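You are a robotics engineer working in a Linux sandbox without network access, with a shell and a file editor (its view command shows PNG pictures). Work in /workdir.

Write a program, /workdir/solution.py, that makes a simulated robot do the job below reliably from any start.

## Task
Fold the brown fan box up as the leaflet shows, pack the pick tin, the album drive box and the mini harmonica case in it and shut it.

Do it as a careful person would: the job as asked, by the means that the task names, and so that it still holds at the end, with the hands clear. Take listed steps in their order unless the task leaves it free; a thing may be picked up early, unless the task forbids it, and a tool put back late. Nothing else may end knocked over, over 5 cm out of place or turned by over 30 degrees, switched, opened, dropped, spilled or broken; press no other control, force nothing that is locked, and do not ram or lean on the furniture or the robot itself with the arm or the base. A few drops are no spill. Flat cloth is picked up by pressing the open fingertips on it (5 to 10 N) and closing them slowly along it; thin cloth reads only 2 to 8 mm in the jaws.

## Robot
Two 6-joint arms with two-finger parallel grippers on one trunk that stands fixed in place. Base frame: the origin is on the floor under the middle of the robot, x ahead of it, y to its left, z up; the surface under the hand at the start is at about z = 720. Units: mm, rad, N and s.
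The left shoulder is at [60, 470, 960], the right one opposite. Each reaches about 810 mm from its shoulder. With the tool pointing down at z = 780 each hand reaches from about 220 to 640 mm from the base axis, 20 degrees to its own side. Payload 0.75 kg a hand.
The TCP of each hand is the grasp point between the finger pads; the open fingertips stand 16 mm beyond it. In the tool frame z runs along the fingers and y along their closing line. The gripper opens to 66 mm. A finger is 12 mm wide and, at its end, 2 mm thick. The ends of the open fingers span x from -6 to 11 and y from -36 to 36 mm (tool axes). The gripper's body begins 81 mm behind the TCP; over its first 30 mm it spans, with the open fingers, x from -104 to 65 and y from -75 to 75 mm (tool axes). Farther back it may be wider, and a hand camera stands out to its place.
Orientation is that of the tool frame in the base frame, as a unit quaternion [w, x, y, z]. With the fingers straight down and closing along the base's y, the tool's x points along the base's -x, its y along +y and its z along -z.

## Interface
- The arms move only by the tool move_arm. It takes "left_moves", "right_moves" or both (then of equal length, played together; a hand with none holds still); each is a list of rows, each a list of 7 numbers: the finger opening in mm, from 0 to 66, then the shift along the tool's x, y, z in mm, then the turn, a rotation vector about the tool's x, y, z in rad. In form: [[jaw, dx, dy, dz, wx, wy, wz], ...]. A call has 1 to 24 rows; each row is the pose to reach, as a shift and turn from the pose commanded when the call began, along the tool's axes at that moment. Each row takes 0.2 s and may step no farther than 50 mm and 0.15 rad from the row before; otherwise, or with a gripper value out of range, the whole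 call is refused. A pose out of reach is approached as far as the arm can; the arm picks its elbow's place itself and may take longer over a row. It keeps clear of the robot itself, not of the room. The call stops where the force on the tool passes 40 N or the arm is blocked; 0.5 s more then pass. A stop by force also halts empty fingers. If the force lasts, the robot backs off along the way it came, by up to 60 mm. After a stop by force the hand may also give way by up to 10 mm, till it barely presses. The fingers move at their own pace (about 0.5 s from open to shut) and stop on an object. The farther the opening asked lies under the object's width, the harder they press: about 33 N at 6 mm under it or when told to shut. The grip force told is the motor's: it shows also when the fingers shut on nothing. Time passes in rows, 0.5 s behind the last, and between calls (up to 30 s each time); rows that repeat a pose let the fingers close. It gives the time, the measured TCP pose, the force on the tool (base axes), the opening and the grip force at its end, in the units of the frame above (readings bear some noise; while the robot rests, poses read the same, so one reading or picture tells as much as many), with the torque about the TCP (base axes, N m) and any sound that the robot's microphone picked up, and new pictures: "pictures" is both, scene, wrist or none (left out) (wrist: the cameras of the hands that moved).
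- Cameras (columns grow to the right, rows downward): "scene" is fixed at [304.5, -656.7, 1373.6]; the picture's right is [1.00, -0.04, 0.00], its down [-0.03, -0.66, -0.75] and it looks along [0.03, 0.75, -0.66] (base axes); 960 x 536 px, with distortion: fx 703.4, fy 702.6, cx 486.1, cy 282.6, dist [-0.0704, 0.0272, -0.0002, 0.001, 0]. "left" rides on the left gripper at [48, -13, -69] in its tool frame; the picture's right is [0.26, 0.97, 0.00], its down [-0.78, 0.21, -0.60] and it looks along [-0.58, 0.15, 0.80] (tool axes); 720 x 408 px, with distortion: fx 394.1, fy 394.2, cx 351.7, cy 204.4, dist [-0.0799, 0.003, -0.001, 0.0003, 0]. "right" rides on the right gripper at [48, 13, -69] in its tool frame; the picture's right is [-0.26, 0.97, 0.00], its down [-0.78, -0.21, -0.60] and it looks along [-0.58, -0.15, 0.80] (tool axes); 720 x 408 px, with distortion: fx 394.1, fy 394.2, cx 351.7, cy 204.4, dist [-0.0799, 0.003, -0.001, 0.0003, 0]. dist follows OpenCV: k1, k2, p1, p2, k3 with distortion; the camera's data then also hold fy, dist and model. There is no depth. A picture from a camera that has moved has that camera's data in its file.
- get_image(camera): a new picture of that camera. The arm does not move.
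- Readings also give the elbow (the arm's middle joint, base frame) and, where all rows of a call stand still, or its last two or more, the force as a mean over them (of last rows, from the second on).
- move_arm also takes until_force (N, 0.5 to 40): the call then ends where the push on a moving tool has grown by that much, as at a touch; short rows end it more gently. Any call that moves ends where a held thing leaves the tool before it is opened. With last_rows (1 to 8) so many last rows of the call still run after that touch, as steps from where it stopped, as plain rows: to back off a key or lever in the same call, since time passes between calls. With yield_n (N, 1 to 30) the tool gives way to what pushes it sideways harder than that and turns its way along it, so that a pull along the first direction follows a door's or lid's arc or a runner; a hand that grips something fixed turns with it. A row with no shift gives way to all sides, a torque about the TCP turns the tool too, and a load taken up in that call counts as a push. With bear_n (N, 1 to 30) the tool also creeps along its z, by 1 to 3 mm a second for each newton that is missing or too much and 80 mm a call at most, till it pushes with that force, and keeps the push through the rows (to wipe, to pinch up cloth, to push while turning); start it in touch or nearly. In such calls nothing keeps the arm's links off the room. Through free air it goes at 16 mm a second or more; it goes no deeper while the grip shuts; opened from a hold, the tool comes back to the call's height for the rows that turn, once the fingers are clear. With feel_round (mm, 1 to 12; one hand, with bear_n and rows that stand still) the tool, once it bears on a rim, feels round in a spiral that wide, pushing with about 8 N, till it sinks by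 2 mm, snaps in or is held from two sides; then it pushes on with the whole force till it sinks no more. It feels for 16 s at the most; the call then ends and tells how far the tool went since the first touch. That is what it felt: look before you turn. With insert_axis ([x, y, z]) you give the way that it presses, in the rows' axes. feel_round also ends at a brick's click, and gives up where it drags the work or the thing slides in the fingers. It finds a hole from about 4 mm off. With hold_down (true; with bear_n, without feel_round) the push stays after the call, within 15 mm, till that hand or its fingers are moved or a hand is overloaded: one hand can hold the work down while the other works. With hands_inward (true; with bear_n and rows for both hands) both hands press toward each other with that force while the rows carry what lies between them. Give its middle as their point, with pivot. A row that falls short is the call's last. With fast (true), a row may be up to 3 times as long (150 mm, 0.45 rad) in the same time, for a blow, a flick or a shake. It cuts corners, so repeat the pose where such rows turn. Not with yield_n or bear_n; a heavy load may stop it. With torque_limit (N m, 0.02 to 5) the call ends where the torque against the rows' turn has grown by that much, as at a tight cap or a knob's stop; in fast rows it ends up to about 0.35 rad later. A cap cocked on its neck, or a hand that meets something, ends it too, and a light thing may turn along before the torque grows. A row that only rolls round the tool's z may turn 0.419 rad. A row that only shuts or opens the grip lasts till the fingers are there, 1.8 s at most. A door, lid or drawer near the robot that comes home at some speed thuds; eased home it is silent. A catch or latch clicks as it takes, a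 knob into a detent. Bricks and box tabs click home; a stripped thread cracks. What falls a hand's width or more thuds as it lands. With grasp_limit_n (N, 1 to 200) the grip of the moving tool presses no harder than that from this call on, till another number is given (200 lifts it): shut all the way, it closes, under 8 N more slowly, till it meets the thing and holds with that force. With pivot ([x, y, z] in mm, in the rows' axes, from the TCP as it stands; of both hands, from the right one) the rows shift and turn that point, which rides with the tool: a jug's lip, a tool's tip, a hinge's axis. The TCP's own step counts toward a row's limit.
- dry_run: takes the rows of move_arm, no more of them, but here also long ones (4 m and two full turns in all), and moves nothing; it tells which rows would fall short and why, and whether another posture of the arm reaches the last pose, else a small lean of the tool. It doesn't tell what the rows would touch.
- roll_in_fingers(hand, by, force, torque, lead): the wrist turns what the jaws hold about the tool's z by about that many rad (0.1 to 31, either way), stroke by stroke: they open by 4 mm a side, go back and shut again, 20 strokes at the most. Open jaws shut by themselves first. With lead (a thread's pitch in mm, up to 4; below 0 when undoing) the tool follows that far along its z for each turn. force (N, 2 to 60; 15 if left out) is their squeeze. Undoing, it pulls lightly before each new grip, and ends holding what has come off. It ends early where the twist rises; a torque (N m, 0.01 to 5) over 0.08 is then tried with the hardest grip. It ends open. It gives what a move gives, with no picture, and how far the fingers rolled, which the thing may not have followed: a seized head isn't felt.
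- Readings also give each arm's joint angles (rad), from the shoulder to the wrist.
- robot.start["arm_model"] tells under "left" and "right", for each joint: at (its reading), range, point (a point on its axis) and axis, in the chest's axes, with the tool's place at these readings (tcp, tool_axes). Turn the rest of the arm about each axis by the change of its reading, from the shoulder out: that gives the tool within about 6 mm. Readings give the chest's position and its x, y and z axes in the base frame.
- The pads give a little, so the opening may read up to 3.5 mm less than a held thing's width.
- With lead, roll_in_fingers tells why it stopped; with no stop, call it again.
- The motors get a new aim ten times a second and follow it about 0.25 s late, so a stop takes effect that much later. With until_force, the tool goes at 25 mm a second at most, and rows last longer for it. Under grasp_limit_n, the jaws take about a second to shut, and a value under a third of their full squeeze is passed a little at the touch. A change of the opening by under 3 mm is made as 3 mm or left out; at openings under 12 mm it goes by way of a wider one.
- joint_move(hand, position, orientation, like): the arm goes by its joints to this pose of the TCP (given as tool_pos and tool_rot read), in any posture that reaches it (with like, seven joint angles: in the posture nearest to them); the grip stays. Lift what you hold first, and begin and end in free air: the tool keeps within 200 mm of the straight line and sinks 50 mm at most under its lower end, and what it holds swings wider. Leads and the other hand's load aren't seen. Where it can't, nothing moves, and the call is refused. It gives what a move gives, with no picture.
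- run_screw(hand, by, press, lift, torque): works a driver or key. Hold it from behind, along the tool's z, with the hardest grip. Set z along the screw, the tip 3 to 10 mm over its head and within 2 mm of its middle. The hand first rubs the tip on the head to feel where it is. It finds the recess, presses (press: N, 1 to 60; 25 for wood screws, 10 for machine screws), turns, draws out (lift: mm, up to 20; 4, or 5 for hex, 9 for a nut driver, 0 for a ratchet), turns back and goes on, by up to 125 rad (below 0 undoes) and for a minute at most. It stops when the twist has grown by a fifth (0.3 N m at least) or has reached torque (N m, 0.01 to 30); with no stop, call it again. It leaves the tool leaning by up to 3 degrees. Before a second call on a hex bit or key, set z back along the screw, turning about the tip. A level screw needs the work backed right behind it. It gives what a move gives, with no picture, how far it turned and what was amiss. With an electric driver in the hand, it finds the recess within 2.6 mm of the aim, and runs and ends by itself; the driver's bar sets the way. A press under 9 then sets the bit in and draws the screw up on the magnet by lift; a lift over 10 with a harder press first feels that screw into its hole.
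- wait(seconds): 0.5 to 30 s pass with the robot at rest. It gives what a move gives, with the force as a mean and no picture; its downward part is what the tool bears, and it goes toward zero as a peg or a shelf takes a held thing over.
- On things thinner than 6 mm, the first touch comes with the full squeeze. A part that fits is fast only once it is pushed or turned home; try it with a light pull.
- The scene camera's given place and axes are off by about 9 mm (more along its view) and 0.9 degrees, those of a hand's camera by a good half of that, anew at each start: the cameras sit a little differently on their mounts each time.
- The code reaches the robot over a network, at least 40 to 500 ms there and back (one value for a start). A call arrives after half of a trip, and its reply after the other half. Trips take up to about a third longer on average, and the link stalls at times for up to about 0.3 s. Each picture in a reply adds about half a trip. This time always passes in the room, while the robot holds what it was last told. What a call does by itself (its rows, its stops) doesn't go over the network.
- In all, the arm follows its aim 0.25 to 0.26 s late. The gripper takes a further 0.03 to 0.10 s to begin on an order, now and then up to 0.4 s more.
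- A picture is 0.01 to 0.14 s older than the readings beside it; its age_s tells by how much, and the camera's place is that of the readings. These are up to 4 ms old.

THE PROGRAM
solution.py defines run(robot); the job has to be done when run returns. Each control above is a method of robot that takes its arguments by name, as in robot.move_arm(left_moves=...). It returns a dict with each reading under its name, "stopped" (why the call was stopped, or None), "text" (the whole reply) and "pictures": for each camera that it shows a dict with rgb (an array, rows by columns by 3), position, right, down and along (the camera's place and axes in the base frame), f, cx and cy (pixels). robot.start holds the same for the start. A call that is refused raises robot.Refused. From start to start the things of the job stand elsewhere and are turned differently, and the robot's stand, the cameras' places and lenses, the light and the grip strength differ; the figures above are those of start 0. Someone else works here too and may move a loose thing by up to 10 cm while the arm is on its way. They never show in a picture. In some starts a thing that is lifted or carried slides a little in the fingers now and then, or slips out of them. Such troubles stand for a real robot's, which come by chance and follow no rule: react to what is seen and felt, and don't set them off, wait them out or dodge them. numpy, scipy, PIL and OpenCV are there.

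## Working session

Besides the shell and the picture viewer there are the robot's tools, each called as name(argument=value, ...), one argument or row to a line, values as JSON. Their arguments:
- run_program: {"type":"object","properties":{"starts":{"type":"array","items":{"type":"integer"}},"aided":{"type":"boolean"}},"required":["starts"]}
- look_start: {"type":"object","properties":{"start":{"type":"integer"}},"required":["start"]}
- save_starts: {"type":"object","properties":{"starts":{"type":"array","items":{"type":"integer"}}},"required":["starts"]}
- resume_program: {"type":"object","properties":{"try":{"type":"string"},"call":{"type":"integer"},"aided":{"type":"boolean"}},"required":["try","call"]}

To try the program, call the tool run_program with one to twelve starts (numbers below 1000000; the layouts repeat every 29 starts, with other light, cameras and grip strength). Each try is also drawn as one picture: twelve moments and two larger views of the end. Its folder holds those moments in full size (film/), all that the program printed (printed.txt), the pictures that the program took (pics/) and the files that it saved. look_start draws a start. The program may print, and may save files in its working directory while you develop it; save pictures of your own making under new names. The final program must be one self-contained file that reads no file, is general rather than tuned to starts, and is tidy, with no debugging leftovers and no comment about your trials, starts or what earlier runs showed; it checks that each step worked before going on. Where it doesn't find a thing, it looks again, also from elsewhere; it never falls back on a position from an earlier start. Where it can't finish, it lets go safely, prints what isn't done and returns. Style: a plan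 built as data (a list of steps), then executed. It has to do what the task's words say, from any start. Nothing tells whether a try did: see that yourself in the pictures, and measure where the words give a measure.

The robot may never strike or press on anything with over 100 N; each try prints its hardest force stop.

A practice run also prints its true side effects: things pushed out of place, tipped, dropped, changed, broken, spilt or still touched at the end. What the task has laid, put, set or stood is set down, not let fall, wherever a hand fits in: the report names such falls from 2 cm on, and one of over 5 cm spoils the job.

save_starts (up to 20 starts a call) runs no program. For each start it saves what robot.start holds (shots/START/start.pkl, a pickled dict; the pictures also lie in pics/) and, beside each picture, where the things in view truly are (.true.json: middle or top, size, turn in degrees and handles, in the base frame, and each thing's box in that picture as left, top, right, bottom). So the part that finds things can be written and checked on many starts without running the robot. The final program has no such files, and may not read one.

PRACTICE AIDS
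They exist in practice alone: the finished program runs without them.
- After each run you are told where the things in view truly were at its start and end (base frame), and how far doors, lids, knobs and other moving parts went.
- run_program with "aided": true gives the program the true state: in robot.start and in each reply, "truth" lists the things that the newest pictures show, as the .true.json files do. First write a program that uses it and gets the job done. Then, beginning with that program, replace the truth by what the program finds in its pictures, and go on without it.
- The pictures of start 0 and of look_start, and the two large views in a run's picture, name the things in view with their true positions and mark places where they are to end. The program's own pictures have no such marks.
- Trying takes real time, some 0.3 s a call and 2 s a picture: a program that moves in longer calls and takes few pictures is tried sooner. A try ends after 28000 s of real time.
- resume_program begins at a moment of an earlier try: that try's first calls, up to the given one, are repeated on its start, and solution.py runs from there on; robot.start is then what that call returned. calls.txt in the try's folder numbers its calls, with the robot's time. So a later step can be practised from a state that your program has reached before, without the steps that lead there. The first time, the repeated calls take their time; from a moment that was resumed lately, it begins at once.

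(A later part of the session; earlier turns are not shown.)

run_program(
  starts=[0],
  aided=true,
)

```text
start 0: the program ran to its end; ended at 372 s after 178 calls; force stops 0; side effects: none; picture: runs/057_start0/film.png
truly, at the start (base frame, mm): brown fan box middle [345.0, 195.0, 721.0], turned 152.0 degrees; pick tin middle [312.0, -200.0, 732.0], turned -94.0 degrees; brown fan box inside top [344.0, 193.0, 723.0], turned 152.0 degrees; album drive box middle [386.0, -200.0, 733.0], turned -90.0 degrees; mini harmonica case middle [456.0, -200.0, 734.0], turned -86.0 degrees; merchandise tray middle [384.0, -200.0, 725.0], turned -90.0 degrees; folded tour t-shirt middle [431.0, -391.0, 772.0], turned -90.0 degrees; folded tour t-shirt middle [427.0, -389.0, 751.0], turned -89.0 degrees; brown fan box back wall middle [301.0, 113.0, 721.0], turned to -0.0 degrees (shut 90.0, open 0.0); brown fan box left lid wing middle [346.0, -15.0, 721.0], turned to 0.0 degrees (shut 90.0, open 0.0); folded tour t-shirt middle [427.0, -395.0, 730.0], turned -91.0 degrees; brown fan box right back ear middle [204.0, 166.0, 721.0], turned to 0.0 degrees (shut 90.0, open 0.0); brown fan box left back ear middle [398.0, 61.0, 721.0], turned to 0.0 degrees (shut 90.0, open 0.0); brown fan box right side middle [248.0, 247.0, 721.0], turned to 0.0 degrees (shut 90.0, open 0.0); brown fan box left side middle [443.0, 143.0, 721.0], turned to -0.0 degrees (shut 90.0, open 0.0); brown fan box lid middle [259.0, 35.0, 721.0], turned to -0.0 degrees (shut 90.0, open 0.0)
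truly, at the end (base frame, mm): brown fan box middle [427.0, 74.0, 722.0], turned 11.0 degrees; pick tin middle [312.0, -200.0, 732.0], turned -94.0 degrees; brown fan box inside top [427.0, 75.0, 723.0], turned 11.0 degrees; album drive box middle [386.0, -200.0, 733.0], turned -90.0 degrees; mini harmonica case middle [456.0, -200.0, 734.0], turned -86.0 degrees; brown fan box left front ear middle [348.0, -37.0, 743.0], turned to -10.3 degrees (shut 90.0, open 0.0); folded tour t-shirt middle [431.0, -391.0, 772.0], turned -90.0 degrees; brown fan box left side middle [336.0, 57.0, 745.0], turned to 74.0 degrees (shut 90.0, open 0.0); brown fan box left back ear middle [349.0, 129.0, 752.0], turned to 84.1 degrees (shut 90.0, open 0.0); brown fan box front wall middle [444.0, -18.0, 722.0], turned to 0.1 degrees (shut 90.0, open 0.0); brown fan box wall top middle [449.0, -45.0, 722.0], turned to -0.1 degrees (shut 90.0, open 0.0); folded tour t-shirt middle [427.0, -389.0, 751.0], turned -89.0 degrees; brown fan box right front ear middle [541.0, -1.0, 744.0], turned to -13.5 degrees (shut 90.0, open 0.0); brown fan box right side middle [517.0, 90.0, 745.0], turned to 78.1 degrees (shut 90.0, open 0.0); brown fan box inner wall middle [454.0, -71.0, 722.0], turned to 0.1 degrees (shut 90.0, open 0.0); brown fan box right back ear middle [479.0, 152.0, 751.0], turned to 86.4 degrees (shut 90.0, open 0.0)
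truly, parts that move: brown fan box back wall turns from 90 (shut) to 0 (open) degrees: -0 at the start, -0.1 to 0.1 on the way, -0 at the end; brown fan box left lid wing turns from 90 (shut) to 0 (open) degrees: 0 at the start, 0 to 0.5 on the way, 0.4 at the end; brown fan box right back ear turns from 90 (shut) to 0 (open) degrees: 0 at the start, -31.3 to 155.5 on the way, 86.4 at the end; brown fan box left back ear turns from 90 (shut) to 0 (open) degrees: 0 at the start, -29.1 to 153.3 on the way, 84.1 at the end; brown fan box right side turns from 90 (shut) to 0 (open) degrees: 0 at the start, -0.1 to 147.7 on the way, 78.1 at the end; brown fan box left side turns from 90 (shut) to 0 (open) degrees: -0 at the start, -0.1 to 146.9 on the way, 74 at the end; brown fan box lid turns from 90 (shut) to 0 (open) degrees: -0 at the start, -0.1 to -0 on the way, -0 at the end; brown fan box lid flap turns from 90 (shut) to 0 (open) degrees: 0 at the start, 0 to 0.2 on the way, 0.2 at the end
131 l [24 11 35] e[-3 -1  3] F[10 -6  3] w66 | s+=136 fe+=-2 be+=-2 
132 l [23 10 26] e[ 2 -2  2] F[-2 -1 16] w66 | s+=147 be+=-28 fe+=-28 
133 l [23 10 25] e[ 1 -2  1] F[ 0 -1 16] w66 | be+=-31 fe+=-31 
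134 l [79 13 60] e[0 1 0] F[-8  5  2] w66 | s+=86 be+=-14 fe+=-14 
   see l147/45/3 NO 
   see l147/44/2   off[-4.8 -0.5] 0.3 s+=115(86) fe-=-0(-14) fe+=-0(-14) be-=0(-14) be+=0(-14)
== be- @ 137
139 l [-34  88  11] e[-1 -1 -1] F[-5  4  2] w44 | be-=64 
140 l [-58  35   8] e[0 0 0] F[-2  4  4] w24 | be-=153 s-=80 
141 l [-33  84  11] e[-1  0  0] F[ 5 -4 -5] w40 | be-=84 
   see l150/36/3   off[-6.4 -0.3] 0.4 s+=115(86) fe-=-0(-14) fe+=-0(-14) be-=90(84) be+=0(-14)
== be+ @ 144
146 l [33 89 12] e[ 0 -1  0] F[ 6 -3 -5] w44 | be+=63 s+=88 
147 l [62 38  9] e[5 2 1] F[-4  6  6] w24 | be+=156 s+=78 
148 l [33 83 11] e[ 0 -1  0] F[-5  3  3] w40 | be+=87 
   see l150/38/0   off[-5.9  0.3] 0.5 s+=115(78) fe-=-0(-14) fe+=-0(-14) be-=90(84) be+=90(87)
== fe- @ 151
   see r87/53/4 NO 
   see r44/128/1 NO 
   see r109/89/4 NO 
   see r107/89/4 NO 
   see s256/119/2 NO 
   see l182/121/10 NO 
   see l181/121/9 NO 
   see s130/13/1   off[-6.5 -2.1] 0.3 s+=115(78) fe+=-0(-14) be+=90(87) fe-=-0(-14) be-=91(84)
165 r [-30 -88  13] e[3 1 1] F[-4 -6  3] w44 | fe-=-10 box[36 12] 7 
167 r [-34 -84   9] e[-1  0 -2] F[ 6  6 -4] w40 | s-=82 box[40 14] 8 
168 r [-60 -35  49] e[-2  9 12] F[-7 -5 14] w55 | s-=92 box[50 23] 9 
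169 r [-72 -38  48] e[ 1  6 12] F[3 6 3] w56 | s-=78 box[50 23] 9 
170 r [-73 -44 119] e[-1  0 -1] F[ 1  1 -4] w56 | s-=74 box[50 22] 9 
   see r12/117/27 NO 
   see r12/127/1 NO 
   see r21/193/42 NO 
   see r88/73/4 NO 
   see s294/104/5 NO 
   see l56/244/52 NO 
   see l165/113/7 NO 
   see s102/77/1 NO 
cent call last):
  File "solution.py", line 1300, in dev
    snap(name); print('==',name,'@',tap.n); f(g)
                                            ~^^^
  File "solution.py", line 1327, in <lambda>
    ('fe-',lambda g:g.fold_ear('front','-')),('fe+',lambda g:g.fold_ear('front','+')),
                    ~~~~~~~~~~^^^^^^^^^^^^^
  File "solution.py", line 1073, in fold_ear
    self.check(hand, (0, 70 * e), crease, 90, 60)
    ~~~~~~~~~~^^^^^^^^^^^^^^^^^^^^^^^^^^^^^^^^^^^
  File "solution.py", line 981, in check
    self.look(hand, spot)
    ~~~~~~~~~^^^^^^^^^^^^
  File "solution.py", line 828, in look
    raise Failed("the box is not to be seen")
<run_path>.Failed: the box is not to be seen

{'s-': 74, 'fe-': -10, 'be-': 84, 's+': 78, 'fe+': -14, 'be+': 87}
```

```bash
cd /workdir; for r in 0{17,2*,3*,40}_start17; do for d in runs/$r; do grep -l "== s+" $d/printed.txt 2>/dev/null; done; done | tail -3; f=runs/040_start17; sed -n '/def lift_edge/,/def turn_ear/p' $f/solution.py | tail -24; sed -n '/== s+/,/== be+/p' $f/printed.txt | cut -c1-150 | grep -v "| *$"; sed -n '/== s-/,/== be-/p' runs/057_start0/printed.txt | cut -c1-150
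```

```text
runs/038_start17/printed.txt
runs/039_start17/printed.txt
runs/040_start17/printed.txt
            self.work(hand, [at(width, 0, -out * EDGE_PUSH, 1)]
                      + [arc(a, EDGE_PUSH, min(spring, a / 16)) for a in (2.5, 5, 8, 11, 14, 18, 23, *range(28, first + 1, 6))])
            caught = (self.local(hand) + across * 33 - hinge) @ out > width * cosd(first) - 14
            self.work(hand, [arc(first, 0, 0), arc(first - 15, 0, 0, radius=width + 12, pace=15), at(width + 8, 12, pace=15)])
            if caught:
                break
        self.work(hand, [at(width + 6, 2)])
        self.work(hand, [at(width - 2, 2, -out * 5 * u) for u in (0.4, 0.8, 1)]
                  + [arc(a, 5, min(spring, a / 16), 9) for a in (18, 24, 30, 36, 42, 48)]
                  + [arc(48 + 42 * u, 5 * (1 - u), spring, 9 + 3 * u) for u in np.arange(1, 7) / 6])
        if upto > 90:
            self.work(hand, [arc(a, 0, spring * 1.2, -2, width - 11) for a in range(100, 141, 10)])
            for _ in range(8):
                spoke = self.local(hand) + across * 33 - hinge - EZ * (corner + 3)
                reached = np.degrees(np.arctan2(spoke[2], spoke @ out))
                self.work(hand, [arc(min(upto, reached + 6), 0, press, -3, width - 9)] * 3)
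            self.work(hand, [arc(a, 0, 0, 0, width - 10 + (upto - a) * 0.25, 15) for a in np.arange(upto - 20, 60, -20)])
            self.rise(hand)

    def raise_side(self, s, hand="left"):
        e = -INWARD[hand]
        self.lift_edge(hand, vec(86.5 * s, 12 * e, 0), EX * s, 48, tool((7 * s + 2, 22 * e), -EY * e), 3.3, 46, 164, 12)

    def turn_ear(self, end, s, upto=120):
== s+ @ 9
13 l [83 17 44] e[-4  5  2] F[17 -3  2] w66 | s+=50 box[-2  0] 1 
14 l [109  13  19] e[0 1 0] F[-9  8  3] w66 | s+=21 box[-2  0] 1 
16 l [47 11 40] e[-7 -1 -3] F[12 -8 -6] w66 | s+=102 box[-2  0] 1 
17 l [24 12 36] e[-2  0  3] F[ 8 -3  3] w66 | s+=136 fe+=-2 be+=-2 box[-2  0] 1 
18 l [20 12 32] e[-2  0 -1] F[13 -3 10] w66 | s+=144 be+=-20 fe+=-20 box[-2  0] 1 
19 l [17 12 27] e[-2  0  0] F[11 -2 14] w66 | s+=152 be+=-45 fe+=-45 box[-2  0] 1 
20 l [14 12 22] e[-2  0 -1] F[ 9 -4 16] w66 | s+=161 be+=-77 fe+=-77 box[-2  0] 1 
22 l [14 12 21] e[-2  0  0] F[ 7 -2 18] w66 | be+=-78 fe+=-78 box[-3  0] 1 
26 l [82 14 64] e[0 2 1] F[-8  7  2] w66 | s+=95 be+=-44 fe+=-44 box[-3  0] 2 
== s- @ 27
31 l [-88  18  34] e[-1  6 -5] F[-14   6   1] w66 | s-=38 box[ 2 -2] -3 
32 l [-110   14   15] e[-1  2 -2] F[0 0 3] w66 | s-=14 box[ 2 -2] -3 
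34 l [-48  13  41] e[6 1 0] F[-7  6  5] w66 | s-=96 box[ 3 -2] -4 
35 l [-24  13  30] e[1 1 0] F[-7  7  9] w66 | s-=137 be-=-3 fe-=-3 box[ 3 -2] -4 
36 l [-21  13  27] e[ 0  1 -1] F[-12   3  15] w66 | s-=145 be-=-22 fe-=-22 box[ 3 -2] -4 
37 l [-19  13  23] e[-1  1 -1] F[-8  2 16] w66 | s-=150 be-=-41 fe-=-41 box[ 3 -2] -4 
38 l [-17  13  18] e[ 0  1 -1] F[-7  3 17] w66 | s-=160 be-=-75 fe-=-75 box[ 3 -2] -4 
39 l [-17  13  17] e[-1  1 -1] F[-6  3 18] w66 | be-=-77 fe-=-77 box[ 3 -2] -4 
42 l [-16  13  18] e[ 0  1 -1] F[-7  3 18] w66 | fe-=-78 box[ 3 -2] -4 
43 l [-16  13  18] e[ 0  1 -1] F[-5  1 18] w66 | be-=-78 box[ 3 -2] -4 
44 l [-82  12  62] e[0 0 0] F[ 4 -8 -3] w66 | s-=95 be-=-44 fe-=-44 box[ 3 -2] -4 
== be- @ 45
47 l [-33  90  11] e[ 0  0 -1] F[-5  6  2] w44 | be-=59 s-=92 
48 l [-46  49   8] e[-2 -2  0] F[-3  5  2] w24 | be-=131 s-=90 
49 l [-34  89  13] e[-1  0  1] F[ 5 -5 -5] w44 | be-=72 
== be+ @ 50
== s- @ 90
   see l158/0/0   off[-5.4 -0.1] 0.3
99 l [-91  16  34] e[-2  4 -5] F[-16   5   1] w66 | s-=37 
100 l [-112   14   14] e[ 0  2 -2] F[ 1 -1  3] w66 | s-=15 
102 l [-51  13  42] e[5 1 1] F[-8  4  3] w66 | s-=94 box[6 0] -2 
103 l [-26  13  30] e[3 1 1] F[-9  5 12] w66 | s-=139 fe-=-6 be-=-6 box[6 0] -2 
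104 l [-32  13  19] e[-8  1 -2] F[ 0  0 18] w66 | s-=147 be-=-29 fe-=-29 box[7 0] -2 
106 l [-81  14  59] e[0 2 1] F[ 5 -5 -5] w66 | s-=86 be-=-14 fe-=-14 box[7 0] -2 
   see l152/2/1   off[-5.8 -0.5] 0.4 fe-=-0(-14) be-=0(-14)
== s+ @ 109
   see l183/22/3   off[-6.  -0.9] 0.6 be-=0(-14) fe-=-0(-14)
   see l147/2/1   off[-5.5 -1.1] 0.4 fe-=-0(-14) be-=0(-14)
127 l [84 18 43] e[-3  6  1] F[16 -2  2] w66 | s+=48 
128 l [109  12  21] e[-1  0  2] F[-8  5  3] w66 | s+=20 
130 l [47 11 41] e[-7 -1 -2] F[12 -8 -5] w66 | s+=100 
131 l [24 11 35] e[-3 -1  3] F[10 -6  3] w66 | s+=136 fe+=-2 be+=-2 
132 l [23 10 26] e[ 2 -2  2] F[-2 -1 16] w66 | s+=147 be+=-28 fe+=-28 
133 l [23 10 25] e[ 1 -2  1] F[ 0 -1 16] w66 | be+=-31 fe+=-31 
134 l [79 13 60] e[0 1 0] F[-8  5  2] w66 | s+=86 be+=-14 fe+=-14 
   see l147/45/3 NO 
   see l147/44/2   off[-4.8 -0.5] 0.3 s+=115(86) fe-=-0(-14) fe+=-0(-14) be-=0(-14) be+=0(-14)
== be- @ 137
```

```bash
cd /workdir && wc -l src/*.py dev/*.py && cat src/a_geom.py src/b_box.py
```

```text
   138 src/a_geom.py
    83 src/b_box.py
   302 src/c_vis.py
   159 src/d_move.py
   562 src/e_job.py
    14 dev/an1.py
    18 dev/an2.py
    23 dev/an3.py
    36 dev/cal1.py
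    15 dev/cal2.py
     4 dev/core.py
    78 dev/dbg.py
    29 dev/dry.py
    16 dev/e1.py
    25 dev/e2.py
    42 dev/e3.py
    21 dev/e4.py
    20 dev/e5.py
    27 dev/e6.py
    25 dev/e7.py
    46 dev/e8.py
    45 dev/e9.py
    18 dev/f1.py
    24 dev/f2.py
    33 dev/f3.py
    31 dev/f4.py
    42 dev/f5.py
    21 dev/fing.py
    28 dev/fing2.py
    58 dev/fit0.py
    26 dev/g1.py
    31 dev/g2.py
    13 dev/h1.py
    13 dev/idn.py
     6 dev/k1.py
     7 dev/k2.py
    20 dev/kin.py
    24 dev/lay.py
    12 dev/lg.py
    57 dev/lib0.py
    12 dev/mk.py
    10 dev/mont.py
    17 dev/t1.py
    11 dev/templ.py
    14 dev/top.py
    18 dev/vis0.py
  2274 total
import re

import cv2
import numpy as np
from scipy.spatial.transform import Rotation

HANDS = ("left", "right")
SIDE = {"left": -1, "right": 1}
TABLE = 720.0
EX, EY, EZ = np.eye(3)


class Failed(Exception):
    """A step could not be done."""


# ---------------------------------------------------------------- geometry

def vec(*v):
    return np.array(v, float)


def unit(v):
    return np.asarray(v, float) / np.linalg.norm(v)


def sind(a):
    return np.sin(np.radians(a))


def cosd(a):
    return np.cos(np.radians(a))


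def turn(rotvec):
    return cv2.Rodrigues(np.asarray(rotvec, float))[0]


def turn_of(R):
    return Rotation.from_matrix(R).as_rotvec()


def rot_y(a):
    c, s = np.cos(a), np.sin(a)
    return np.array([[c, 0, s], [0, 1, 0], [-s, 0, c]])


def rot_z(a):
    c, s = np.cos(a), np.sin(a)
    return np.array([[c, -s, 0], [s, c, 0], [0, 0, 1]])


def pose(R=np.eye(3), p=(0, 0, 0)):
    T = np.eye(4)
    T[:3, :3], T[:3, 3] = R, p
    return T


def inverse(T):
    return pose(T[:3, :3].T, -T[:3, :3].T @ T[:3, 3])


def apply(T, points):
    return np.asarray(points, float) @ T[:3, :3].T + T[:3, 3]


def nudge(x):
    """The pose for a small turn x[:3] and shift x[3:]."""
    return pose(turn(x[:3]), x[3:6])


def about(point, axis, degrees):
    R = turn(unit(axis) * np.radians(degrees))
    return pose(R, point - R @ point)


def aim(z, y):
    """Tool axes with the fingers along z, closing as nearly along y as can be."""
    z = unit(z)
    y = unit(np.asarray(y, float) - z * (z @ y))
    return np.c_[np.cross(y, z), y, z]


def between(A, B, u):
    R = A[:3, :3] @ turn(turn_of(A[:3, :3].T @ B[:3, :3]) * u)
    return pose(R, A[:3, 3] + (B[:3, 3] - A[:3, 3]) * u)


# -------------------------------------------------------------- kinematics

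UPPER_ARM = vec(59.55, 0, 300)
FOREARM = 300.0
HAND = 199.7
REACH = 597.0
Q_LOW = vec(-3.0, -1.78, 0.06, -3.0, -1.8, -3.0)
Q_HIGH = vec(3.0, 1.2, 3.08, 3.0, 2.16, 3.0)
TIP = vec(5.5, 0, 16)


def shoulder(hand):
    return vec(60, -470 * SIDE[hand], 960)


def chain(hand, q):
    """The TCP's pose, and each joint's axis and a point on it."""
    s, S = SIDE[hand], shoulder(hand)
    R1 = rot_z(s * q[0])
    R2 = R1 @ rot_y(q[1])
    R3 = R2 @ rot_y(q[2])
    R4 = R3 @ rot_z(s * q[3])
    R = R4 @ rot_y(q[4]) @ rot_z(s * q[5])
    E = S + R2 @ UPPER_ARM
    W = E + R3[:, 2] * FOREARM
    axes = np.array([s * EZ, R1[:, 1], R1[:, 1], s * R3[:, 2], R4[:, 1], s * R[:, 2]])
    return pose(R, W + R[:, 2] * HAND), axes, np.array([S, S, E, W, W, W])


def joints_for(hand, T, reach=REACH):
    """Elbow-up joint angles for a TCP pose; None where it is out of reach."""
    s = SIDE[hand]
    d = T[:3, 3] - T[:3, 2] * HAND - shoulder(hand)
    far, upper = np.linalg.norm(d), np.linalg.norm(UPPER_ARM)
    if not 170 < far < reach:
        return None
    heading, slope = np.arctan2(d[1], d[0]), np.arccos(d[2] / far)
    a = np.arccos((upper ** 2 + far ** 2 - FOREARM ** 2) / (2 * upper * far))
    b = np.arccos((FOREARM ** 2 + far ** 2 - upper ** 2) / (2 * FOREARM * far))
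    q2 = slope - a - np.arctan2(UPPER_ARM[0], UPPER_ARM[2])
    M = (rot_z(heading) @ rot_y(slope + b)).T @ T[:3, :3]
    q = vec(s * heading, q2, slope + b - q2, s * np.arctan2(M[1, 2], M[0, 2]),
            np.arccos(np.clip(M[2, 2], -1, 1)), s * np.arctan2(M[2, 1], -M[2, 0]))
    return q if np.all(q > Q_LOW) and np.all(q < Q_HIGH) else None


def read_joints(reply, hand):
    return np.array(reply[hand + "_joint angles"], float)[[0, 1, 3, 4, 5, 6]]


# ----------------------------------------------------------------- the box
# Box frame: origin on the table under the middle of the floor, x to the box's right,
# y toward the lid, z up. Panels are given as they lie in the flat blank.

CARD = 2.2
BLANK_MIDDLE = vec(0, 56, 0)


def mirrored(half):
    return half + [(-x, y) for x, y in half[::-1]]


def panel_table():
    """name: (parent, point on the crease, the crease's axis, outline)."""
    table = {
        "floor": (None, None, None, mirrored([(86.5, -69), (86.5, 69)])),
        "front": ("floor", (0, -69), -EX, mirrored([(87.2, -117), (87.2, -69)])),
        "top": ("front", (0, -117), -EX, mirrored([(83.4, -124), (83.4, -117)])),
        "inner": ("top", (0, -124), -EX, mirrored(
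            [(29.5, -168.5), (31, -171.3), (63, -171.3), (64.3, -168.5), (81.2, -168.5), (83.4, -124)])),
        "back": ("floor", (0, 69), EX, mirrored([(86, 69), (86, 117)])),
        "lid": ("back", (0, 117), EX, mirrored([(82, 117), (82, 122.3), (83, 239.1), (83, 245.4)])),
        "flap": ("lid", (0, 245.4), EX, mirrored([(77.4, 245.4), (66, 285)])),
    }
    pairs = {
        "side": ("floor", (86.5, 0), -EY, [(86.5, -65.7), (134.5, -65.7), (134.5, 65.7), (86.5, 65.7)]),
        "front ear": ("side", (0, -65.7), -EX,
                      [(89.4, -124.3), (123.1, -124.3), (133, -104.3), (133, -65.7), (89.4, -65.7)]),
        "back ear": ("side", (0, 65.7), EX, [(89.4, 65.7), (133, 65.7), (133, 100.5), (123, 120), (89.4, 120)]),
        "wing": ("lid", (82, 0), -EY, [(82, 122.3), (90, 124.3), (98, 129.7), (106, 138.6), (114, 150.6),
                                       (122.5, 166.3), (122.5, 223.1), (83, 239.1)]),
    }
    for s, mark in ((1, "+"), (-1, "-")):
        for name, (parent, (x, y), axis, outline) in pairs.items():
            table[name + mark] = (parent + mark if parent in pairs else parent, (s * x, y),
                                  axis * (1, s, 1), [(s * x, y) for x, y in outline[::s]])
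    return table


PANELS = panel_table()
CREASES = [name for name in PANELS if name != "floor"]


def panel_poses(angles):
    """Where each panel is in the box frame, for the creases' angles in degrees."""
    poses = {"floor": np.eye(4)}
    for name, angle in zip(CREASES, angles):
        parent, point, axis, _ = PANELS[name]
        poses[name] = poses[parent] @ about(vec(*point, CARD / 2), axis, angle)
    return np.array(list(poses.values()))


def placed(poses, panels, points):
    """Points of the flat blank, each moved with its panel."""
    return np.einsum("nij,nj->ni", poses[panels, :3, :3], points) + poses[panels, :3, 3]


def edge_samples(step=3.0):
    """Points along the panels' outlines: panel, place and outward normal."""
    out = []
    for index, (*_, outline) in enumerate(PANELS.values()):
        corners = np.array(outline, float)
        for a, b in zip(corners, np.roll(corners, -1, 0)):
            length = np.linalg.norm(b - a)
            d, count = (b - a) / length, int((length - 3) / step)
            out += [(index, *(a + d * u), 0, d[1], -d[0], 0) for u in 1.5 + (length - 3) * (np.arange(count) + 0.5) / max(count, 1)]
    out = np.array(out)
    return out[:, 0].astype(int), out[:, 1:4], out[:, 4:]


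def face_samples(step=19.0):
    """Points spread over the panels: panel and place."""
    grid = [(x, y) for x in np.arange(-6.5, 7) * step for y in np.arange(-162, 285, step)]
    out = np.array([(index, x, y, CARD) for index, (*_, outline) in enumerate(PANELS.values()) for x, y in grid
                    if cv2.pointPolygonTest(np.array(outline, np.float32), (x, y), False) > 0])
    return out[:, 0].astype(int), out[:, 1:]


EDGE_PANEL, EDGE_POINT, EDGE_NORMAL = edge_samples()
FACE_PANEL, FACE_POINT = face_samples()
SLABS = [np.array([(x, y, z) for x, y in outline for z in (0, CARD)]) for *_, outline in PANELS.values()]
```

```bash
cd /workdir && cat src/c_vis.py
```

```text
# ------------------------------------------------------------------ vision

MOUNT = {"left": pose(turn([-0.5431, -0.4181, 1.2643]), [48.3, -12.9, -69.2]),
         "right": pose(turn([-0.4483, -0.5825, 1.7589]), [48.3, 12.9, -69.2])}


class Picture:
    """A picture with its lens, and the joint readings that go with it."""

    def __init__(self, reply, camera):
        data = reply["pictures"][camera]
        self.camera, self.rgb = camera, np.asarray(data["rgb"])
        self.focal = vec(data["f"], data.get("fy", data["f"]))
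        self.centre = vec(data["cx"], data["cy"])
        self.dist = np.asarray(data.get("dist", np.zeros(5)), float)
        u, _, v = np.linalg.svd(np.c_[data["right"], data["down"], data["along"]])
        self.stated = pose(u @ v, data["position"])
        self.q = read_joints(reply, camera) if camera in HANDS else None
        self.width = reply[camera + "_width"] if camera in HANDS else None
        self.smooth = cv2.GaussianBlur(self.rgb.astype(np.float32), (0, 0), 0.7)
        self.signs = is_card(self.smooth).astype(np.float32) - is_table(self.smooth)

    def project(self, points):
        """Pixels of points in the camera's frame; those far outside the view land outside the picture."""
        z = np.maximum(points[..., 2], 1e-3)
        x, y = np.clip(points[..., 0] / z, -1.5, 1.5), np.clip(points[..., 1] / z, -1.0, 1.0)
        k1, k2, p1, p2, k3 = self.dist
        r = x * x + y * y
        return np.stack([x * k + 2 * p1 * x * y + p2 * (r + 2 * x * x),
                         y * k + p1 * (r + 2 * y * y) + 2 * p2 * x * y], -1) * self.focal + self.centre

    def sample(self, uv, image=None):
        uv = uv.astype(np.float32)
        return cv2.remap(self.smooth if image is None else image, uv[..., 0], uv[..., 1], cv2.INTER_LINEAR,
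                         borderMode=cv2.BORDER_CONSTANT, borderValue=(np.nan,) * 4)

    def covered(self, poses):
        """A mask of what the panels cover, given their poses in the camera's frame."""
        mask = np.zeros(self.signs.shape, np.float32)
        for T, slab in zip(poses, SLABS):
            corners = apply(T, slab)
            uv = self.project(np.r_[corners, (corners + np.roll(corners, 2, 0)) / 2])
            cv2.fillConvexPoly(mask, cv2.convexHull(np.round(uv * 8).astype(np.int32)), 1.0, shift=3)
        return mask

    def silhouette(self, poses):
        """The edge samples on the box's silhouette: panels, points, pixels and outward normals."""
        R = poses[EDGE_PANEL, :3, :3]
        under, outward = placed(poses, EDGE_PANEL, EDGE_POINT), np.einsum("nij,nj->ni", R, EDGE_NORMAL)
        uv, n = self.normals(under, np.cross(outward, R[:, :, 2]), outward)
        over = self.project(under + R[:, :, 2] * CARD)
        top = (((over - uv) * n).sum(1) > 0)[:, None]
        uv = np.where(top, over, uv)
        free = (self.sample(uv[:, None] + n[:, None] * vec(2.5, 6)[:, None], self.covered(poses)) < 0.5).all(1)
        return EDGE_PANEL[free], (EDGE_POINT + top * EZ * CARD)[free], uv[free], n[free]

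    def normals(self, points, along, outward):
        """Pixels of edge points and the edges' outward normals there; all given in the camera's frame."""
        uv = self.project(points)
        t = self.project(points + along * 0.5) - uv
        n = np.c_[t[:, 1], -t[:, 0]] / (np.linalg.norm(t, axis=1)[:, None] + 1e-9)
        return uv, n * np.sign(((self.project(points + outward * 0.5) - uv) * n).sum(1))[:, None]

    def find_edges(self, uv, n, span, score):
        """The best edge within span pixels along each normal. score rates the colour profiles:
        it is given a function that tells the colours so many pixels outside the candidate."""
        margin = 18
        s = np.arange(-2 * span - margin, 2 * span + margin + 1) * 0.5
        profile = self.sample(uv[:, None] + n[:, None] * s[None, :, None])
        index = np.arange(margin, len(s) - margin)
        strength, valid = score(lambda px: profile[:, index + int(2 * px)])
        strength = np.nan_to_num(strength)
        rating = np.where(valid, strength, 0) * (1 - 0.3 * (s[index] / span) ** 2)
        best, rows = rating.argmax(1), np.arange(len(uv))
        found = (rating[rows, best] > 10) & (best > 0) & (best < len(index) - 1)
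        best = np.clip(best, 1, len(index) - 2)
        a, b, c = (strength[rows, best + k] for k in (-1, 0, 1))
        fine = np.clip(0.5 * (a - c) / np.minimum(a - 2 * b + c, -1e-6), -1, 1)
        return found, uv + n * (s[index][best] + 0.5 * fine)[:, None]


def redness(rgb):
    return np.log((rgb[..., 0] + 4) / (rgb[..., 1] + 4))


def is_card(rgb):
    yellowness = np.log((rgb[..., 1] + 4) / (rgb[..., 2] + 4))
    return (redness(rgb) > 0.1) & (rgb[..., 0] > 55) & (yellowness < 0.62) & (yellowness > 0.1)


def is_table(rgb):
    return (redness(rgb) < -0.08) & (rgb[..., 1] > 36) & (rgb[..., 1] > rgb[..., 2] * 0.95)


def card_to_table(at):
    inside = np.any([is_card(at(-px)) for px in (2, 4, 6)], 0)
    outside = np.any([is_table(at(px)) for px in (2, 4, 6)], 0)
    return 100 * (redness(at(-1)) - redness(at(1))), inside & outside


def finger_to_card(at):
    return at(1)[..., 0] - at(-1)[..., 0], is_card(at(3)) & (at(-3)[..., 0] < 0.55 * at(3)[..., 0])


def robust_fit(residuals, x, information, centre, scale, steps=3):
    """Gauss-Newton steps on Cauchy-weighted residuals with a Gaussian prior. Gives x and its information."""
    delta = 1e-3 / np.sqrt(np.diag(information))
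    r = residuals(x)
    J = np.array([(residuals(x + d * e) - r) / d for d, e in zip(delta, np.eye(len(x)))]).T
    start, base = x, r
    for _ in range(steps * 3):
        r = base + J @ (x - start)
        w = 0.25 / (scale ** 2 + r ** 2)
        total = information + (J.T * w) @ J
        x = x - np.linalg.solve(total, J.T @ (w * r) + information @ (x - centre))
    return x, total


def finger_outline(width):
    """Points on the fingers' outlines near their tips, with the edges' directions and outward sides."""
    points, along, outward = [], [], []
    for s in (-1, 1):
        near, far = vec(10.5, s * width / 2, 16), vec(0.7, s * width / 2, 16)
        edges = [(far, near - far, EZ, np.linspace(0.15, 0.85, 12)),
                 (far, vec(-0.18, 0, -1), -EX, np.linspace(2, 26, 12)),
                 (near + (0, s * 1.45, 0), vec(0.23, s * 0.29, -1), vec(1, s, 0), np.linspace(3, 22, 10))]
        for origin, direction, side, steps in edges:
            points += [origin + direction * u for u in steps]
            along += [unit(direction)] * len(steps)
            outward += [side] * len(steps)
    return np.array(points), np.array(along), np.array(outward)


def fit_fingers(pictures):
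    """The pose of a hand's camera in the frame of its fingertips, from pictures of the fingers over card."""
    hand = pictures[0].camera
    x, information = np.zeros(6), np.diag(1 / vec(0.012, 0.012, 0.012, 5, 5, 5) ** 2)

    def to_camera(x):
        return inverse(MOUNT[hand] @ nudge(x))

    for span in (70, 50, 30, 16, 8, 4, 3):
        T, seen = to_camera(x), []
        for picture in pictures:
            points, along, outward = finger_outline(picture.width)
            uv, n = picture.normals(apply(T, points), along @ T[:3, :3].T, outward @ T[:3, :3].T)
            found, edge = picture.find_edges(uv, n, span, finger_to_card)
            seen.append((points[found], edge[found], n[found]))
        points, edge, n = (np.concatenate(part) for part in zip(*seen))
        if len(points) < 40:
            return None

        def residuals(x):
            return ((pictures[0].project(apply(to_camera(x), points)) - edge) * n).sum(1)

        x, _ = robust_fit(residuals, x, information, 0, span / 5)
    if np.median(np.abs(residuals(x))) > 1.2:
        return None
    return pose(p=-TIP) @ MOUNT[hand] @ nudge(x)


class Estimate:
    """What is known of the box's place and folds, the arms' joint offsets and the cameras' mounts, with its spread."""
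    BOX, SCENE, FOLDS, SIZE = slice(0, 3), slice(3, 9), slice(45, 59), 59
    ARM = {"left": slice(9, 27), "right": slice(27, 45)}
    ARM_SPREAD = [0.02, 0.025, 0.025, 0.05, 0.04, 0.04] + [0.004] * 3 + [2.5] * 3 + [0.02] * 3 + [5] * 3

    def __init__(self):
        self.x = np.zeros(self.SIZE)
        self.spread = np.diag(np.r_[40, 40, 0.2, [0.012] * 3, [7] * 3, self.ARM_SPREAD * 2, [0.05] * 14] ** 2)
        self.camera_at_tip = {hand: pose(p=-TIP) @ MOUNT[hand] for hand in HANDS}

    def box(self, x=None):
        x = self.x if x is None else x
        return pose(rot_z(x[2]), [x[0], x[1], TABLE])

    def loosen_box(self, shift, degrees):
        self.spread[self.BOX, self.BOX] += np.diag(vec(shift, shift, np.radians(degrees)) ** 2)

    def expect(self, crease, angle, doubt):
        """A crease should now have that angle, give or take doubt."""
        k = self.FOLDS.start + CREASES.index(crease)
        self.spread[k], self.spread[:, k] = 0, 0
        self.x[k], self.spread[k, k] = angle, doubt ** 2

    def angle(self, crease):
        return self.x[self.FOLDS.start + CREASES.index(crease)]

    def doubt(self, crease):
        return np.sqrt(np.diag(self.spread)[self.FOLDS.start + CREASES.index(crease)])

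    def arm_terms(self, hand, x=None):
        a = (self.x if x is None else x)[self.ARM[hand]]
        middle = vec(380, 0, TABLE)
        return a[:6], pose(p=middle) @ nudge(a[6:12]) @ pose(p=-middle), MOUNT[hand] @ nudge(a[12:])

    def hand_camera(self, hand, q, x=None):
        offsets, base, mount = self.arm_terms(hand, x)
        return base @ chain(hand, q + offsets)[0] @ mount

    def camera(self, picture, x=None):
        if picture.camera in HANDS:
            return self.hand_camera(picture.camera, picture.q, x)
        return picture.stated @ nudge((self.x if x is None else x)[self.SCENE])

    def tip(self, hand, q):
        return self.hand_camera(hand, q) @ inverse(self.camera_at_tip[hand])

    def joints(self, hand, tip, reach=REACH):
        offsets, base, mount = self.arm_terms(hand)
        q = joints_for(hand, inverse(base) @ tip @ self.camera_at_tip[hand] @ inverse(mount), reach)
        return None if q is None or np.any(np.abs(q - offsets)[3:] > 3.02) else q - offsets

    def search(self, pictures, reach, swing):
        """The place (x, y, yaw) at which the box covers most card and least table,
        within reach (mm) and swing (degrees) of where it is thought to be."""
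        points = placed(panel_poses(self.x[self.FOLDS]), FACE_PANEL, FACE_POINT)
        views = [(picture, inverse(self.camera(picture))) for picture in pictures]

        def best(middle, reach, step, yaw):
            line = np.arange(-reach, reach + 1, step)
            grid = np.array([(middle[0] + a, middle[1] + b, TABLE) for a in line for b in line])
            world = grid[:, None] + points @ rot_z(yaw).T
            score = sum(np.nan_to_num(picture.sample(picture.project(apply(T, world)), picture.signs)).mean(1)
                        for picture, T in views)
            score -= 1e-4 * np.linalg.norm(grid[:, :2] - self.x[:2], axis=1) + 0.01 * abs(yaw - self.x[2])
            return score.max(), *grid[score.argmax(), :2], yaw

        coarse = sorted(best(self.x, reach, 15, self.x[2] + np.radians(a)) for a in np.arange(-swing, swing + 1, 10))
        return vec(*max(best(found[1:], 20, 4, found[3] + np.radians(a))
                        for found in coarse[-1 - swing // 40:] for a in np.arange(-7.5, 8, 2.5))[1:])

    def fit(self, picture, place):
        """Fit the box's edges in a picture, starting with the box at place. Gives the new estimate, its
        information, how many edge points agree, how many speak against it, and how unlikely it was beforehand."""
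        wobble = vec(0.006, 0.006, 0.004, 0.8, 0.8, 0.8) * (1 if picture.camera in HANDS else 0.1)
        centre = np.r_[self.x, np.zeros(6)]
        information = np.diag(np.r_[np.zeros(self.SIZE), 1 / wobble ** 2])
        information[:self.SIZE, :self.SIZE] = np.linalg.inv(self.spread)

        def poses(x):
            return inverse(self.camera(picture, x) @ nudge(x[self.SIZE:])) @ self.box(x) @ panel_poses(x[self.FOLDS])

        x = np.r_[place, centre[3:]]
        for span in (24, 16, 10, 6, 4, 3):
            panels, points, uv, n = picture.silhouette(poses(x))
            found, edge = picture.find_edges(uv, n, span, card_to_table) if len(uv) else ([], None)
            if np.sum(found) < 15:
                return None

            def residuals(x):
                return ((picture.project(placed(poses(x), panels[found], points[found])) - edge[found]) * n[found]).sum(1)

            x, total = robust_fit(residuals, x, information, centre, span / 5)
        inside, outside = picture.sample(uv[None] + n * vec(-5, 5)[:, None, None], picture.signs)
        self.last = panels[found], points[found], residuals(x), poses(x)
        return (x, total, int((np.abs(residuals(x)) < 1.5).sum()), int(((inside < -0.5) | (outside > 0.5)).sum()),
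                (x - centre) @ information @ (x - centre))

    def see(self, picture, reach=30, swing=0):
        """Take in a picture if it shows the box about where it is thought to be."""
        result = self.fit(picture, self.search([picture], reach, swing))
        if result is None:
            return False
        x, information, agree, against, surprise = result
        self.note = f"{picture.camera[0]}{agree}/{against}/{surprise:.0f}"
        if agree < 40 or against > 0.3 * agree or surprise > 60:
            return False
        self.x, self.spread = x[:self.SIZE], np.linalg.inv(information)[:self.SIZE, :self.SIZE]
        return True

    def find(self, pictures, reach, swing):
        """Search for a box that may be anywhere nearby."""
        before = self.x.copy(), self.spread.copy()
        self.x[self.BOX] = self.search(pictures, reach, swing)
        self.loosen_box(25, 8)
        if any([self.see(picture, 45, 10) for picture in pictures]):
            return True
        self.x, self.spread = before
        return False

    def top_view(self, picture, xs, ys, height=0.0):
        """A picture's colours on a level grid; rows go with x."""
        grid = np.stack(np.broadcast_arrays(xs[:, None], ys[None], TABLE + height), -1)
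        return picture.sample(picture.project(apply(inverse(self.camera(picture)), grid)))

    def room(self, pictures):
        """The free table round the flat blank: least y, greatest y and greatest x."""
        xs, ys = np.arange(210, 680, 3.0), np.arange(-450, 660, 3.0)
        free = np.any([is_table(self.top_view(picture, xs, ys)) for picture in pictures], 0).astype(np.uint8)
        for slab in SLABS:
            corners = (apply(self.box(), slab)[:, 1::-1] - (ys[0], xs[0])) / 3
            cv2.fillConvexPoly(free, cv2.convexHull(np.round(corners).astype(np.int32)), 1)
        taken = cv2.morphologyEx(1 - free, cv2.MORPH_OPEN, np.ones((11, 11), np.uint8)) > 0
        self.map = free, taken
        lane, middle = taken[(xs > 230) & (xs < 520)].any(0), apply(self.box(), BLANK_MIDDLE)[1]
        low, high = ys[lane & (ys < middle)].max(initial=ys[0]), ys[lane & (ys > middle)].min(initial=ys[-1])
        ahead = taken[:, (ys > low + 80) & (ys < high - 80)].any(1)
        return low, high, xs[ahead & (xs > 500)].min(initial=xs[-1])
```

```bash
cd /workdir && cat src/d_move.py
```

```text
# ------------------------------------------------------------------ motion

STIFFNESS = vec(43, 265, 227, 78, 37, 10.4) * 1000      # N mm per rad
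FRICTION = vec(0.002, 0.015, 0.007, 0.002, 0.002, 0.002)  # rad by which a moving joint trails


def sag(q):
    """How far gravity pulls each joint off its command."""
    upper, fore = np.sin(q[1] + 0.196), np.sin(q[1] + q[2])
    return vec(0, 0.015 * upper + 0.0105 * fore, 0.0088 * fore, 0, 0, 0)


def quaternion(R):
    x, y, z, w = Rotation.from_matrix(R).as_quat()
    return [float(w), float(x), float(y), float(z)]


class Way:
    """A waypoint: the fingertips' pose, the opening, the force that they are to exert, the least force
    with which they are to press on the table besides, and mm per row on the way."""

    def __init__(self, tip, jaw=None, push=(0, 0, 0), pace=25.0, press=0.0):
        self.tip, self.jaw, self.push, self.pace = tip, jaw, np.r_[push, press].astype(float), pace


class Arm:
    """One arm's commanded state."""

    def __init__(self, name, reply):
        self.name, self.jaw, self.push = name, 66.0, np.zeros(4)
        self.restart(reply)

    def restart(self, reply):
        """The robot now aims at the pose that it reads."""
        self.command = self.command_after_stop(reply)
        self.push = np.zeros(4)
        self.q = self.loaded = read_joints(reply, self.name)
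        self.drag = np.zeros(6)
        self.trim = np.zeros(6)

    def command_after_stop(self, reply):
        """A stop makes the robot aim at the pose it had then; unless it leans on the table it has sagged since."""
        q = read_joints(reply, self.name)
        return chain(self.name, q - sag(q) * 0.6 * (self.push[3] < 5))[0]

    def find_command(self, reply):
        """Work out what the robot aims at from where the free arm has come to rest."""
        q = read_joints(reply, self.name)
        self.command = chain(self.name, q - sag(q) + FRICTION * self.drag)[0]

    def command_for(self, q, push):
        """The TCP command that brings the soft joints to q while they exert push."""
        T, axes, points = chain(self.name, q)
        loaded = q + np.cross(axes, apply(T, TIP) - points) @ (push[:3] - EZ * push[3]) / STIFFNESS
        self.drag = np.clip(self.drag + (loaded - self.loaded) / 0.003, -1, 1)
        if push[3] > 0.5:
            self.drag[1:3] = 1, 0
        self.q, self.loaded, self.push = q, loaded, push
        self.q_command = loaded - sag(q) + FRICTION * self.drag + self.trim
        return chain(self.name, self.q_command)[0]


class Rig:
    """The robot, moved in true coordinates."""

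    def __init__(self, robot):
        self.robot, self.reply = robot, robot.start
        self.known = Estimate()
        self.arms = {hand: Arm(hand, robot.start) for hand in HANDS}

    def tip(self, hand):
        """Where the fingertips are."""
        return self.known.tip(hand, read_joints(self.reply, hand))

    def goal(self, hand):
        """Where the fingertips were told to be."""
        return self.known.tip(hand, self.arms[hand].q)

    def swing(self, hand, q):
        """Go by the joints, through free air."""
        arm = self.arms[hand]
        arm.trim = np.zeros(6)
        before = dict(vars(arm))
        arm.command = arm.command_for(q, np.zeros(4))
        try:
            self.reply = self.robot.joint_move(
                hand=hand, position=arm.command[:3, 3].tolist(), orientation=quaternion(arm.command[:3, :3]),
                like=np.insert(q, 2, 0).tolist())
        except self.robot.Refused as refusal:
            vars(arm).update(before)
            raise Failed(f"the {hand} arm would not go: {refusal}") from None
        if self.reply["stopped"]:
            for each in self.arms.values():
                each.restart(self.reply)
            raise Failed(f"the {hand} arm was stopped: {self.reply['stopped']}")

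    def steps(self, hand, ways):
        """Rows (joints, opening, push) along straight lines through the waypoints."""
        arm = self.arms[hand]
        at, q, jaw, push, rows = self.goal(hand), arm.q, arm.jaw, arm.push, []
        for way in ways:
            angle = np.linalg.norm(turn_of(at[:3, :3].T @ way.tip[:3, :3]))
            length = np.linalg.norm(way.tip[:3, 3] - at[:3, 3])
            count = int(max(length / way.pace, angle / min(0.13, way.pace * 0.015), 0.5) + 0.999)
            end_jaw = jaw if way.jaw is None else way.jaw
            for u in np.arange(1, count + 1) / count:
                q = self.known.joints(hand, between(at, way.tip, u))
                if q is None:
                    raise Failed(f"the {hand} hand cannot reach {np.round(way.tip[:3, 3])}")
                rows.append((q, jaw + (end_jaw - jaw) * u, push + (way.push - push) * u))
            at, jaw, push = way.tip, end_jaw, way.push
        return rows

    def play(self, rows, pictures="none", kneading=False, **options):
        """Play rows (joints, opening, push) of one hand or both. While kneading, card may leave the grip."""
        count = max(len(r) for r in rows.values())
        queue = [{hand: (self.arms[hand].command_for(mine[i][0], mine[i][2]), mine[i][1]) if i < len(mine) else None
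                  for hand, mine in rows.items()} for i in range(count)]
        while queue:
            queue = self.subdivided(queue)
            moves = {}
            for hand in rows:
                arm, back = self.arms[hand], inverse(self.arms[hand].command)
                part = [row[hand] for row in queue[:24]]
                moves[hand + "_moves"] = [[float(jaw), *(back @ T)[:3, 3].tolist(), *turn_of((back @ T)[:3, :3]).tolist()]
                                          for T, jaw in part]
                arm.command, arm.jaw = part[-1]
            self.reply = self.robot.move_arm(pictures=pictures if len(queue) <= 24 else "none", **moves, **options)
            trouble = self.reply["stopped"] or ("out of reach" if "out of reach" in self.reply["text"] else None)
            done = 24
            if trouble and kneading and "left the tool" in trouble:
                done = int(re.search(r"row (\d+)", trouble).group(1))
                queue += queue[-1:] * (done == len(queue))
                for hand, arm in self.arms.items():
                    arm.command = arm.command_after_stop(self.reply)
                    if hand not in rows:
                        arm.restart(self.reply)
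            elif trouble:
                for arm in self.arms.values():
                    arm.restart(self.reply)
                raise Failed(f"the arm was stopped: {trouble}")
            queue = queue[done:]

    def subdivided(self, queue):
        """The rows of commands with more between them where a step would be too long."""
        last, out = {hand: (self.arms[hand].command, self.arms[hand].jaw) for hand in queue[0]}, []
        for row in queue:
            row = {hand: entry or last[hand] for hand, entry in row.items()}
            steps = [inverse(last[hand][0]) @ T for hand, (T, _) in row.items()]
            parts = 1 + int(max(max(np.linalg.norm(d[:3, 3]) / 48, np.linalg.norm(turn_of(d[:3, :3])) / 0.145) for d in steps))
            out += [{hand: (between(last[hand][0], T, (k + 1) / parts), jaw) for hand, (T, jaw) in row.items()}
                    for k in range(parts)]
            last = row
        return out

    def move(self, pictures="none", **ways):
        self.play({hand: self.steps(hand, mine) for hand, mine in ways.items()}, pictures)
```

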